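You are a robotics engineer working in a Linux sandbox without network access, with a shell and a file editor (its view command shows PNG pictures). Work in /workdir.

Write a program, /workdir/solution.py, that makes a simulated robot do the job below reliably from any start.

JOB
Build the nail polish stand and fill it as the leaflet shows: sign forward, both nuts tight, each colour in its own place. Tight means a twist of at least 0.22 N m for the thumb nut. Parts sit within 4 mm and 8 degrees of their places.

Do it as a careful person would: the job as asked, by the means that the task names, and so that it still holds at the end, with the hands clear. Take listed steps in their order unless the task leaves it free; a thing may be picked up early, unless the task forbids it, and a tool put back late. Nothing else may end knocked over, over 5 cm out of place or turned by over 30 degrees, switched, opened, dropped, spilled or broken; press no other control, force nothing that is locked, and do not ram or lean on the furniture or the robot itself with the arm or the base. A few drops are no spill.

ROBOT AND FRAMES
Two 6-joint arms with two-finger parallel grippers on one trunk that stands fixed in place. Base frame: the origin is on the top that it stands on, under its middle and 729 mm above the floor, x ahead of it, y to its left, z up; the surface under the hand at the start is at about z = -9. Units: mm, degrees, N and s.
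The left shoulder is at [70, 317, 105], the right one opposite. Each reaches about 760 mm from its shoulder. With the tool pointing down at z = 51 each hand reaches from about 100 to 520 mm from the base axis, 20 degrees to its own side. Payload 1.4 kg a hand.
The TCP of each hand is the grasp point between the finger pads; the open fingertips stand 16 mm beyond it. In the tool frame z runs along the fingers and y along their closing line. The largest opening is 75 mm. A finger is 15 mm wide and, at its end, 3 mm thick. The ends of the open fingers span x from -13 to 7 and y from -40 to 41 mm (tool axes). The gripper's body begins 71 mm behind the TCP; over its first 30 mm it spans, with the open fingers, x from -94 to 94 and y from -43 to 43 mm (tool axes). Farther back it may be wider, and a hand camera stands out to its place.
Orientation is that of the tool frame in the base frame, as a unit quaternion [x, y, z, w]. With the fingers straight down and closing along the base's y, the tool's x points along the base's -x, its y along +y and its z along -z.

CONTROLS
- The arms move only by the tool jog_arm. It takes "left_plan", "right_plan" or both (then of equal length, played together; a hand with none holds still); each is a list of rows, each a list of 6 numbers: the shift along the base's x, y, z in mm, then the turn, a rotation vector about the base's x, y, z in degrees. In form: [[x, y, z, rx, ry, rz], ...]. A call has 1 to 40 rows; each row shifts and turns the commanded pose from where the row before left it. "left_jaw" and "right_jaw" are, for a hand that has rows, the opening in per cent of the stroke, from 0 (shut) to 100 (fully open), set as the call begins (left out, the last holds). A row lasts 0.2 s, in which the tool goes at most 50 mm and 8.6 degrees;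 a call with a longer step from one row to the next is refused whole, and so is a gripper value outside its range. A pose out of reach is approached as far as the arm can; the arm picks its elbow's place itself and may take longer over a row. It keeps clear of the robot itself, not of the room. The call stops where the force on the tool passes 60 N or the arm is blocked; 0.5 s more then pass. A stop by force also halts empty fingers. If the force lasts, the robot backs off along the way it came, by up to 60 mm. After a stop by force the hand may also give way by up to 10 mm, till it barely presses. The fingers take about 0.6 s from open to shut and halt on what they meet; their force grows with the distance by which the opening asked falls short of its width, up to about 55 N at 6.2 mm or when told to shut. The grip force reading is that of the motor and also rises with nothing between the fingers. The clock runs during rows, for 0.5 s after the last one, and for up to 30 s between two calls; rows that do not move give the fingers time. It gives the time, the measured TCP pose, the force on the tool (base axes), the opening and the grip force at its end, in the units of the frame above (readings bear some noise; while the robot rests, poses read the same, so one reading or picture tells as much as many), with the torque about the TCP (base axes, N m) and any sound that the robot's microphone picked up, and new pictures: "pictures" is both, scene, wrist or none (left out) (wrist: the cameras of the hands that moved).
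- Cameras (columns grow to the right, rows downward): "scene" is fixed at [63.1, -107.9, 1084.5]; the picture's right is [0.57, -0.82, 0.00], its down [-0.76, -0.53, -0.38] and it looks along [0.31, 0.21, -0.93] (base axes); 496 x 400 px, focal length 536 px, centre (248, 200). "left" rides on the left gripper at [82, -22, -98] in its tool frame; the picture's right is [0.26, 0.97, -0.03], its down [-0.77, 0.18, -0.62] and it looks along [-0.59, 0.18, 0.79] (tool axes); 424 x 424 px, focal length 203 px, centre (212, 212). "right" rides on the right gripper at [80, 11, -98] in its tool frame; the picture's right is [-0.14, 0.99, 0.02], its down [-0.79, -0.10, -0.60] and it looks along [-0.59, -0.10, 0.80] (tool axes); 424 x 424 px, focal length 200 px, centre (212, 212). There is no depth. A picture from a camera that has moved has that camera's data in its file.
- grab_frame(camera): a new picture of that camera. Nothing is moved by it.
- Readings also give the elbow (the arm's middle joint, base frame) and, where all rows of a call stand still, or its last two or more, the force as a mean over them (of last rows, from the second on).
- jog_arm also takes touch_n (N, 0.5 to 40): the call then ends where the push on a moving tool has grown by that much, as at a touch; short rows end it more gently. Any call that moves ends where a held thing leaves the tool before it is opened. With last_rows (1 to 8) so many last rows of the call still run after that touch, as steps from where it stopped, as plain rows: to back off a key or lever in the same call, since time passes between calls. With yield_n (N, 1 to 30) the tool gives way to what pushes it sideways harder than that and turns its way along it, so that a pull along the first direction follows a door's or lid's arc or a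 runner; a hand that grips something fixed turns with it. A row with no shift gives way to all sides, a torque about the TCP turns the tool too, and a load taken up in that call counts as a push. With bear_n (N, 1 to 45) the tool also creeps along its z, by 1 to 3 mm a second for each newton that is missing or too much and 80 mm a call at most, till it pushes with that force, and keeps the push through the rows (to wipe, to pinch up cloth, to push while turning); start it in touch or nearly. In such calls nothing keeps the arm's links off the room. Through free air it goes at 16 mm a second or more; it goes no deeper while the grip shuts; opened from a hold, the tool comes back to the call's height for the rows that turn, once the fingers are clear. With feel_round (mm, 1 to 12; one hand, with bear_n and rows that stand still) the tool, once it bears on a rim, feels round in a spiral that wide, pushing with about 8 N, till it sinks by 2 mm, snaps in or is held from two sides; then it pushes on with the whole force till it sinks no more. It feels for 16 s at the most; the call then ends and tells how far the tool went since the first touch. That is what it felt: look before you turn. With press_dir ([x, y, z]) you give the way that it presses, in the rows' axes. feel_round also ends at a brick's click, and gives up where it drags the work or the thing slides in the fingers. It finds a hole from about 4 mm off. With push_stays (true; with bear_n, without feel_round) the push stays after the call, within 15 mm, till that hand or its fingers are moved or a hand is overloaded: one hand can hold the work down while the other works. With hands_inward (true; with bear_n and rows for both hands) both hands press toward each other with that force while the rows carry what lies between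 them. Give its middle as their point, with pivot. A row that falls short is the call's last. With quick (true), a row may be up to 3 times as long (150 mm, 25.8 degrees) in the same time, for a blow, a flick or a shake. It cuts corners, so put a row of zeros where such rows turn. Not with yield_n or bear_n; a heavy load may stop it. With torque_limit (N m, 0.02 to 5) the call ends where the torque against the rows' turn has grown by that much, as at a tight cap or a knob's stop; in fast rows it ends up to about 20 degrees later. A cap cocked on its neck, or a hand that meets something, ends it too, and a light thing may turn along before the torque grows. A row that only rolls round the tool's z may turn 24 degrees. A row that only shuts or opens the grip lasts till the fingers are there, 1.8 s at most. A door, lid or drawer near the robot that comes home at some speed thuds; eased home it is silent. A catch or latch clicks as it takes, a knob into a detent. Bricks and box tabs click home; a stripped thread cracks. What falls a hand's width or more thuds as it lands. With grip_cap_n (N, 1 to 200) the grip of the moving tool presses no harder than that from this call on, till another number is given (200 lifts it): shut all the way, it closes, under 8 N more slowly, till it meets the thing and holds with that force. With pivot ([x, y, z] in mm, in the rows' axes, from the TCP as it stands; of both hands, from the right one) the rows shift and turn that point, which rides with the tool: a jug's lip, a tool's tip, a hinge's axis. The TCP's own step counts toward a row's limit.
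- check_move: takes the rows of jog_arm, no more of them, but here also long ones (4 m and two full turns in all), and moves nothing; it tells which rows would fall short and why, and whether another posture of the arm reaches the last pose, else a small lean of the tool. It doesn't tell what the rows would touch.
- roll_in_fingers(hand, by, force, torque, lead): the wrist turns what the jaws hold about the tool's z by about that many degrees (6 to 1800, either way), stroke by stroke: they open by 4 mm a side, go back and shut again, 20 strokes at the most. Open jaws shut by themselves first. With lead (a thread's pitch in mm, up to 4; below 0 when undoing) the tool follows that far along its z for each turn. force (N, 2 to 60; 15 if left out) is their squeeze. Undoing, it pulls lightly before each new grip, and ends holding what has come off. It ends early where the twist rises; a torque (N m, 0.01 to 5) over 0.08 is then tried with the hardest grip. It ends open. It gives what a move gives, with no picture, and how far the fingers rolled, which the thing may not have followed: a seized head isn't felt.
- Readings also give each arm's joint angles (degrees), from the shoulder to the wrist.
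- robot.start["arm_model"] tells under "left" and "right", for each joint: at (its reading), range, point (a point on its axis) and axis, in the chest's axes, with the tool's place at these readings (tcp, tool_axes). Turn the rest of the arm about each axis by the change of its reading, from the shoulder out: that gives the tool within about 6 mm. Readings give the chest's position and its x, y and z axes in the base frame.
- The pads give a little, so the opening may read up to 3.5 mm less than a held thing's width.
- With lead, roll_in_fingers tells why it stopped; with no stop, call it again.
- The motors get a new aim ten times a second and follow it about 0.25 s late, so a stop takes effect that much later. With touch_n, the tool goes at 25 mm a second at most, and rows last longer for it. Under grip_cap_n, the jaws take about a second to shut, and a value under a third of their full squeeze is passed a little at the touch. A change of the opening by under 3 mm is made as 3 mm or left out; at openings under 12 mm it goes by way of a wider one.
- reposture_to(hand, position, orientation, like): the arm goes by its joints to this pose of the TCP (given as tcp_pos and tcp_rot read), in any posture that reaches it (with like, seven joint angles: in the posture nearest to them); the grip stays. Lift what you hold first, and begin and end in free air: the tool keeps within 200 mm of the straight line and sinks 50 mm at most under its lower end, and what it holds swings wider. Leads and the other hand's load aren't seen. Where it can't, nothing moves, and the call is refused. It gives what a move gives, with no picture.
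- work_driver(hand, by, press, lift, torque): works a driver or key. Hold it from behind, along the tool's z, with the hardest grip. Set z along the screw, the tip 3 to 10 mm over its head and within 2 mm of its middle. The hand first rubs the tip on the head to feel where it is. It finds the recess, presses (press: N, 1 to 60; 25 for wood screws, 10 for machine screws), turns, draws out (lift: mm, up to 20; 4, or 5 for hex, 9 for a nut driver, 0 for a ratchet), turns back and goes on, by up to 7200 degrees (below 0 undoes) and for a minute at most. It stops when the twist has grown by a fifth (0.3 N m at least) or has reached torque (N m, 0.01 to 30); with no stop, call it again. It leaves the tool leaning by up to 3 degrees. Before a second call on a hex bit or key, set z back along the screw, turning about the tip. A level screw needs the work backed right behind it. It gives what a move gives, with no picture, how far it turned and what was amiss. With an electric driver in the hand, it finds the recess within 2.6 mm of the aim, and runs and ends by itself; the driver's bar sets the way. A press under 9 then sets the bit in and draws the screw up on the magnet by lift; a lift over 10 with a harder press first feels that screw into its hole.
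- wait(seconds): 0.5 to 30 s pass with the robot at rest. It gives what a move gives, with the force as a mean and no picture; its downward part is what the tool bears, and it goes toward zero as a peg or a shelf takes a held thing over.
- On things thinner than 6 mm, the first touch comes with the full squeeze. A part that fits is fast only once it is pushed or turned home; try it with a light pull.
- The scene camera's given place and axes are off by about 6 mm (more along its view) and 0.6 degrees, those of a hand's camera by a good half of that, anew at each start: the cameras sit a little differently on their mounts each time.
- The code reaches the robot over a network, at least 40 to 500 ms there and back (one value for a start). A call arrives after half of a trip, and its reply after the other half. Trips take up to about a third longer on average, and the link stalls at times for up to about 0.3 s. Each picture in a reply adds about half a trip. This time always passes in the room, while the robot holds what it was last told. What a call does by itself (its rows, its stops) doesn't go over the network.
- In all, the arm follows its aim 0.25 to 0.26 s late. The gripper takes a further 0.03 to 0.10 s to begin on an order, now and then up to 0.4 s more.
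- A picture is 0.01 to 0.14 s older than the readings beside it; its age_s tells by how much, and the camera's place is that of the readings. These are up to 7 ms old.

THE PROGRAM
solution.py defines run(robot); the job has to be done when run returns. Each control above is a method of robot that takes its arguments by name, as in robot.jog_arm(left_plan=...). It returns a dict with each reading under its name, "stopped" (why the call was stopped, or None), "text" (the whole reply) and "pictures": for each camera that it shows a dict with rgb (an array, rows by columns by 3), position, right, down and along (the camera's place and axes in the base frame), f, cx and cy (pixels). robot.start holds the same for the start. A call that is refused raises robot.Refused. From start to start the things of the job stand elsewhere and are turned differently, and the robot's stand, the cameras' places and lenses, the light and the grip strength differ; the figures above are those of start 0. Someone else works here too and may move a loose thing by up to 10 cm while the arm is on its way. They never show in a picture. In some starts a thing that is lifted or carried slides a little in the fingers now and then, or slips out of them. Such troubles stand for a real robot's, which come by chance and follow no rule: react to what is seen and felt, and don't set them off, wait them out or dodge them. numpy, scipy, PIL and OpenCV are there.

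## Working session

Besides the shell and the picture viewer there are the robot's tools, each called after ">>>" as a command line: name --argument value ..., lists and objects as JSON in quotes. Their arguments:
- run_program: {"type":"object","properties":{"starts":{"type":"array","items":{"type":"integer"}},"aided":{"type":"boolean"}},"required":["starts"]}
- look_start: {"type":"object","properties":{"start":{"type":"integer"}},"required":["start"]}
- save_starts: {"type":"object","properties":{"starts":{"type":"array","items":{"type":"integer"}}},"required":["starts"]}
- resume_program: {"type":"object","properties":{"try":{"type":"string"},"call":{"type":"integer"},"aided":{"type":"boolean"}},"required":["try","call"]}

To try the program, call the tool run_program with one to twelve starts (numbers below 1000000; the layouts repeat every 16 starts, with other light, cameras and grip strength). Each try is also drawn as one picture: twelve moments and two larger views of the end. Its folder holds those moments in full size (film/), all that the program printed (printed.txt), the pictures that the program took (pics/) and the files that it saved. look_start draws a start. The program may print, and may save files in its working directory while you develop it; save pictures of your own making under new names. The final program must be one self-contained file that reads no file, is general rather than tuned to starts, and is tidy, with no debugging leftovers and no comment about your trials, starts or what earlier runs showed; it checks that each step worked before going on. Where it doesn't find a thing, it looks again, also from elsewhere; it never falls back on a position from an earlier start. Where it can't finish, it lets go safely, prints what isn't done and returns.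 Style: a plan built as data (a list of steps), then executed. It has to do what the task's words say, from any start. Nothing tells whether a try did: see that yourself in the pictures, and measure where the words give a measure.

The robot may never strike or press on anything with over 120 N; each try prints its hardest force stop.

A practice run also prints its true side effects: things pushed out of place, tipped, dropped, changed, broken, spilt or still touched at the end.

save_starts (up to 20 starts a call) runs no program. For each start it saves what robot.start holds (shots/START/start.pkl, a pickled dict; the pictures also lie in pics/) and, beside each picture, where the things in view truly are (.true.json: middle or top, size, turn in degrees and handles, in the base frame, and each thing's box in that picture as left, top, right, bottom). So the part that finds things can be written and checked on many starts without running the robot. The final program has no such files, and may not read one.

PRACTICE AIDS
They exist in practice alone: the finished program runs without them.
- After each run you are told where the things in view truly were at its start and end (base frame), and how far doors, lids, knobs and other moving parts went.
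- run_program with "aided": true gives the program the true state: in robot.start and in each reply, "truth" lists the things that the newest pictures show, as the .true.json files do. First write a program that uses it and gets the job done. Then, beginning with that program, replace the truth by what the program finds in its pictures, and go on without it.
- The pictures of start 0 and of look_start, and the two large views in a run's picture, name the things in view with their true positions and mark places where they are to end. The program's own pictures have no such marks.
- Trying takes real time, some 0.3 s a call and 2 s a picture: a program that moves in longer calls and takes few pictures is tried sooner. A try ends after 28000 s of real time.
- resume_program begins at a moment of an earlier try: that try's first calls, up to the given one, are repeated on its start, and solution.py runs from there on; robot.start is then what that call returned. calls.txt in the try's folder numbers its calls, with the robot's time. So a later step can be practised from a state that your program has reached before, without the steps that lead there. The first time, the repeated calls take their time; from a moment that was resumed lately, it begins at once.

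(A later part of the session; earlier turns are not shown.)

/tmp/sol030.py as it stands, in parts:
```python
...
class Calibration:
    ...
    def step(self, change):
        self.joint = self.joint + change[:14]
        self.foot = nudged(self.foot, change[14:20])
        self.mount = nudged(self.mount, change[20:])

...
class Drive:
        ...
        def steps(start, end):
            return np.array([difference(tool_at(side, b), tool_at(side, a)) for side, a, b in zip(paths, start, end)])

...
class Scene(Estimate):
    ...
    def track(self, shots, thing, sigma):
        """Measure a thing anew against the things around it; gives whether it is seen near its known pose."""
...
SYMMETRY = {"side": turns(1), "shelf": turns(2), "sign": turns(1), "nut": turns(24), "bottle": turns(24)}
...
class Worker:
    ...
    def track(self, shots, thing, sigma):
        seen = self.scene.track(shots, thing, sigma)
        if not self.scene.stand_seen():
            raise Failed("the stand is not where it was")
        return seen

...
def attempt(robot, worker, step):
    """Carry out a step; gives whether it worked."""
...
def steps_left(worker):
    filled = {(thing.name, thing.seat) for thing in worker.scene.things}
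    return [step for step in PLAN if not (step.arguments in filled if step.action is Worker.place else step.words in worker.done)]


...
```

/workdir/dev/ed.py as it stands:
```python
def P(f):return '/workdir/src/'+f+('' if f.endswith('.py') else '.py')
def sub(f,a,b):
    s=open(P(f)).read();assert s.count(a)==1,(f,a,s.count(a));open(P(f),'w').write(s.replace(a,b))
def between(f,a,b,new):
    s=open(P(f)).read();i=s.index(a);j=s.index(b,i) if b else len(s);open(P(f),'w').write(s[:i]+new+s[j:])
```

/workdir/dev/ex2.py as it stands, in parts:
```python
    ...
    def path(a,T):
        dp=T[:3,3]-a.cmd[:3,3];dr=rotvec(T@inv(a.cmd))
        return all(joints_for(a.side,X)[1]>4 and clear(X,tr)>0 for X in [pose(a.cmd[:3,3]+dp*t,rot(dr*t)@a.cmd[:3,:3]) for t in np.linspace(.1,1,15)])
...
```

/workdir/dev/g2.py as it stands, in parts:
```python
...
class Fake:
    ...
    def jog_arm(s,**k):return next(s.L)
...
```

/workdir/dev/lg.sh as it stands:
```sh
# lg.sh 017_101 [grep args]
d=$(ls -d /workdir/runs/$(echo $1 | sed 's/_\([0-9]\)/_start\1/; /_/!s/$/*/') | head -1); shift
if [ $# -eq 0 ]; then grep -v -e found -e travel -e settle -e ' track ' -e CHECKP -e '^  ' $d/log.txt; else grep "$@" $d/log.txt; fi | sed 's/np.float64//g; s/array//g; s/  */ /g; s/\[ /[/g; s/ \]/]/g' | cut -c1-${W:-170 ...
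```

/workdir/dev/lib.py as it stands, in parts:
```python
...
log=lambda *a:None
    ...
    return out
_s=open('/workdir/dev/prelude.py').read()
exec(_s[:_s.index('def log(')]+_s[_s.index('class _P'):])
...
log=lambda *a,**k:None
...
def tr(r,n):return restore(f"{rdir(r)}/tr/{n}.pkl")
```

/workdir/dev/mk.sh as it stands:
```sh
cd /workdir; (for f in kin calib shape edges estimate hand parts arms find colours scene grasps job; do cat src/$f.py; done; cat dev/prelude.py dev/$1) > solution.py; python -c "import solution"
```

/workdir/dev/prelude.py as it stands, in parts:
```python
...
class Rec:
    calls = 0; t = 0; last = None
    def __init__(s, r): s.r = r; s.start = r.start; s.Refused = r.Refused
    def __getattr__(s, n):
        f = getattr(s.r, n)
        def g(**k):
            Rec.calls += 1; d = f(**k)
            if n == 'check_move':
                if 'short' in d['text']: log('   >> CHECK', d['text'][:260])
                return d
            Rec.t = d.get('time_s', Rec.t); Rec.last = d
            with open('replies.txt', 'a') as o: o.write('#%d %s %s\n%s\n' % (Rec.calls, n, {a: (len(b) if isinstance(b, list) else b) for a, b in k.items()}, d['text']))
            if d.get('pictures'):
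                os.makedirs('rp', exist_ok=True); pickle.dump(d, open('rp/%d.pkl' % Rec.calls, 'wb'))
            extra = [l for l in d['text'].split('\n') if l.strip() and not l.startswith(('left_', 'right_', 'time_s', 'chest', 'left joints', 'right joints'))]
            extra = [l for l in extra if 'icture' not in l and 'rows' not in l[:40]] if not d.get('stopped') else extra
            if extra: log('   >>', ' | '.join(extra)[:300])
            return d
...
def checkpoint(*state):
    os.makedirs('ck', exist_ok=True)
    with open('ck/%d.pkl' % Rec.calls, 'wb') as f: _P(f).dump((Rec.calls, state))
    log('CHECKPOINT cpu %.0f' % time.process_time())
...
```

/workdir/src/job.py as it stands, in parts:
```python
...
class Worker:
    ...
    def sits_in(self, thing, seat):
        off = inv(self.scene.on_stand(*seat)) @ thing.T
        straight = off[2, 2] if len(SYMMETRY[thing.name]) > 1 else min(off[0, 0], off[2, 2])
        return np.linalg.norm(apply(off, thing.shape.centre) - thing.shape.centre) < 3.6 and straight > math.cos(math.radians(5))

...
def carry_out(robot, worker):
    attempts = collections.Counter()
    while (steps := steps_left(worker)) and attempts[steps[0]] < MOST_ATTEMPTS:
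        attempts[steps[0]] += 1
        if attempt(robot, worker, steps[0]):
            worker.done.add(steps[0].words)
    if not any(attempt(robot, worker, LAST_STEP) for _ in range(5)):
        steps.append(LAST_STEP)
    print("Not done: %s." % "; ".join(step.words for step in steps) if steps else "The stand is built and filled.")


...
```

```bash
cd /workdir; for d in runs/*/; do rm -rf $d/ov $d/rp $d/tr $d/ck; done; rm -rf src_v1 src_v2 src_v3 runs/000_start0 dev/grip.pkl dev/[bcmnq][0-9].py dev/ex[1-5].py; tar czf src_030.tgz src; find . -type f | wc -l; du -sm .
cat > dev/lp.sh <<'E'
# lp.sh RUN from to : compact log
r=$1; a=$2; b=$3; shift 3
W=${W:-150} sh /workdir/dev/lg.sh $r -e hops -e peck -e home -e FAIL -e SLIP -e LOST -e released -e gripped -e STAND -e "set down" -e search -e ">>" "$@" | awk -v a=$a -v b=$b '$1>=a&&$1<=b' | sed -E 's/(peck \[[^]]*\] \[[^]]*\]) \[([^ ]* [^ ]*).*\]/\1 \2/; s/(\.[0-9])[0-9]/\1/g; s/^([0-9]+) [0-9]+/\1/'
E
cat > dev/h6.py <<'E'
from lib import *
import lib
def L(*a,**k):
    if not k:print('   ',*[('%.2f'%x if isinstance(x,float) else x) for x in a])
lib.log=L;np.set_printoptions(precision=2,suppress=True)
r=None
for a in sys.argv[1:]:
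    if '_' in a:r=a;continue
    E,S,t,sg=tr(r,int(a));t0=time.process_time();print(r,a);E.track(S,t,sg)
E
python - <<'E'
import sys;sys.path.insert(0,'/workdir/dev')
from ed import *
sub('job','straight = off[2, 2] if len(SYMMETRY[thing.name]) > 1 else min(off[0, 0], off[2, 2])','straight = min(off[2, 2], off[0, 0] if thing.name in ("side", "sign") else 1)')
sub('job','''    print("Not done: %s." % "; ".join(step.words for step in steps) if steps else "The stand is built and filled.")''','''    steps = steps[:3]  # DEV
    print("Not done: %s." % "; ".join(step.words for step in steps) if steps else "The stand is built and filled.")''')
s=open('/workdir/dev/prelude.py').read()
s=s.replace("""    def __init__(s, r): s.r = r; s.start = r.start; s.Refused = r.Refused
""","""    def __init__(s, r):
        s.r = r; s.start = r.start; s.Refused = r.Refused
        for k in ('rp', 'tr', 'ck', 'ov'):
            b = '/tmp/bulk/%s/%s' % (os.path.basename(os.getcwd()), k)
            try:
                if not os.path.lexists(k): os.makedirs(b, exist_ok=True); os.symlink(b, k)
            except OSError: pass
""")
s=s.replace("""            if extra: log(""","""            if d.get('truth') and d.get('pictures'): log(*['%s %s %s;' % (t.get('name'), t.get('middle'), t.get('size')) for t in d['truth']], file='truth.txt')
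            if extra: log(""")
open('/workdir/dev/prelude.py','w').write(s)
E
head -c 500 shots/0/pics/000_left.true.json; cat > dev/e4.py <<'E'
def run(robot):
    r=Rec(robot)
    try:
        w=Worker(r);n=collections.Counter();extra=99
        while (steps:=steps_left(w)) and n[steps[0]]<3 and 'pocket' not in steps[0].words:
            n[steps[0]]+=1
            if attempt(r,w,steps[0]):w.done.add(steps[0].words)
            elif 'left the tool' in str(w.drive.reply['stopped']):
                d=r.jog_arm(left_plan=[[0]*6]*8,right_plan=[[0]*6]*8,pictures='both')
                if 'nut' in steps[0].words:break
        checkpoint(w)
    except Exception: log(traceback.format_exc());print(traceback.format_exc()[-200:])
E
sh dev/mk.sh e4.py
```

```text
721
518	.
{"time_s": 0.0, "things": [{"name": "stepped side", "centre": [385.0, 261.0, 85.0], "size": [6.0, 150.0, 164.0], "yaw": 12.0, "tilt": 0, "foot_top_z": [3.0, 167.0], "box": [0, 236, 39, 285]}, {"name": "stepped side", "centre": [424.0, 255.0, 85.0], "size": [6.0, 150.0, 164.0], "yaw": 6.0, "tilt": 0, "foot_top_z": [3.0, 167.0], "box": [0, 248, 48, 312]}, {"name": "polish shelf", "centre": [303.0, -195.0, 18.0], "size": [222.0, 42.0, 11.0], "yaw": 98.0, "tilt": 0, "foot_top_z": [13.0, 24.0]}, {"na
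```

```bash
cd /workdir && ls && ls dev src && wc -l src/* && cat dev/prelude.py && cat dev/e4.py && cat dev/mk.sh
```

```text
dev
pics
runs
shots
solution.py
src
src_030.tgz
start0
t1.py
v
dev:
btodo.pkl
bz.py
cal0.py
d1.py
d2.py
d3.py
d4.py
d5.py
d6.py
d7.py
e1.py
e2.py
e3.py
e4.py
ed.py
ex6.py
ex_base.py
f1.py
f2.py
f3.py
f4.py
f5.py
fitk.py
g1.py
g2.py
g3.py
geo.py
geo2.py
geo3.py
h6.py
l1.py
l2.py
l3.py
l4.py
lg.sh
lib.py
lp.sh
mem.py
mk.sh
ov.py
p1.py
prelude.py
pshapes.py
r1.py
sfm.py
tw.py
u.py
zoom.py

src:
arms.py
calib.py
colours.py
edges.py
estimate.py
find.py
grasps.py
hand.py
job.py
kin.py
parts.py
scene.py
shape.py
   330 src/arms.py
   240 src/calib.py
    71 src/colours.py
   111 src/edges.py
   175 src/estimate.py
   118 src/find.py
   165 src/grasps.py
   154 src/hand.py
   572 src/job.py
   104 src/kin.py
    93 src/parts.py
   300 src/scene.py
   148 src/shape.py
  2581 total


# ---- DEV prelude
import os, pickle, traceback
np.set_printoptions(precision=2, suppress=True, linewidth=220)
cv2.setNumThreads(1)
class Rec:
    calls = 0; t = 0; last = None
    def __init__(s, r):
        s.r = r; s.start = r.start; s.Refused = r.Refused
        for k in ('rp', 'tr', 'ck', 'ov'):
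            b = '/tmp/bulk/%s/%s' % (os.path.basename(os.getcwd()), k)
            try:
                if not os.path.lexists(k): os.makedirs(b, exist_ok=True); os.symlink(b, k)
            except OSError: pass
    def __getattr__(s, n):
        f = getattr(s.r, n)
        def g(**k):
            Rec.calls += 1; d = f(**k)
            if n == 'check_move':
                if 'short' in d['text']: log('   >> CHECK', d['text'][:260])
                return d
            Rec.t = d.get('time_s', Rec.t); Rec.last = d
            with open('replies.txt', 'a') as o: o.write('#%d %s %s\n%s\n' % (Rec.calls, n, {a: (len(b) if isinstance(b, list) else b) for a, b in k.items()}, d['text']))
            if d.get('pictures'):
                os.makedirs('rp', exist_ok=True); pickle.dump(d, open('rp/%d.pkl' % Rec.calls, 'wb'))
            extra = [l for l in d['text'].split('\n') if l.strip() and not l.startswith(('left_', 'right_', 'time_s', 'chest', 'left joints', 'right joints'))]
            extra = [l for l in extra if 'icture' not in l and 'rows' not in l[:40]] if not d.get('stopped') else extra
            if d.get('truth') and d.get('pictures'): log(*['%s %s %s;' % (t.get('name'), t.get('middle'), t.get('size')) for t in d['truth']], file='truth.txt')
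            if extra: log('   >>', ' | '.join(extra)[:300])
            return d
        return g
def log(*a, file='log.txt'):
    with open(file, 'a') as o: print('%d %.0f' % (Rec.calls, Rec.t), *[('%.2f' % x if isinstance(x, float) else x) for x in a], file=o)
def show(E, shots, s=2):
    os.makedirs('ov', exist_ok=True); ims = []
    for v in shots[:4]:
        v.refresh(); im = cv2.resize(v.rgb, None, fx=s, fy=s, interpolation=cv2.INTER_CUBIC)
        for t in E.things:
            m = E.match(v, t, 2)
            if not len(m.points): continue
            m.equations(t.pose_in(v), .6)
            for p, e in zip(m.pixels, m.miss): cv2.circle(im, tuple(np.round((p + .5) * s - .5).astype(int)), 1, (0, 255, 0) if abs(e) < .5 else (0, 80, 255) if abs(e) < 1 else (255, 0, 0), -1)
        ims.append(im[:640][::-1, ::-1, ::-1])
    if ims: cv2.imwrite('ov/%04d.jpg' % Rec.calls, np.hstack(ims), [1, 88])
class _P(pickle.Pickler):
    def persistent_id(s, o):
        if isinstance(o, Rec): return 'robot'
        if isinstance(o, (type, Shape)):
            for k, v in globals().items():
                if v is o and k[0].isupper() and k != 'Rotation': return k
def checkpoint(*state):
    os.makedirs('ck', exist_ok=True)
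    with open('ck/%d.pkl' % Rec.calls, 'wb') as f: _P(f).dump((Rec.calls, state))
    log('CHECKPOINT cpu %.0f' % time.process_time())
def restore(path, robot=None):
    u = pickle.Unpickler(open(path, 'rb'))
    class U(pickle.Unpickler):
        def persistent_load(s, k): return robot if k == 'robot' else globals()[k]
    Rec.calls, state = U(open(path, 'rb')).load()
    return state
def record(*state):
    os.makedirs('tr', exist_ok=True)
    with open('tr/%d.pkl' % Rec.calls, 'wb') as f: _P(f).dump((Rec.calls, state))
def run(robot):
    r=Rec(robot)
    try:
        w=Worker(r);n=collections.Counter();extra=99
        while (steps:=steps_left(w)) and n[steps[0]]<3 and 'pocket' not in steps[0].words:
            n[steps[0]]+=1
            if attempt(r,w,steps[0]):w.done.add(steps[0].words)
            elif 'left the tool' in str(w.drive.reply['stopped']):
                d=r.jog_arm(left_plan=[[0]*6]*8,right_plan=[[0]*6]*8,pictures='both')
                if 'nut' in steps[0].words:break
        checkpoint(w)
    except Exception: log(traceback.format_exc());print(traceback.format_exc()[-200:])
cd /workdir; (for f in kin calib shape edges estimate hand parts arms find colours scene grasps job; do cat src/$f.py; done; cat dev/prelude.py dev/$1) > solution.py; python -c "import solution"
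```

```bash
cd /workdir; cat dev/e1.py
```

```text
RESUME=None
def run(robot):
    r=Rec(robot)
    try:
        w=restore('/workdir/runs/%s_start%s/ck/%d.pkl'%RESUME,r)[0] if RESUME else Worker(r)
        carry_out(r,w);checkpoint(w)
    except Exception: log(traceback.format_exc());print(traceback.format_exc()[-200:])
```

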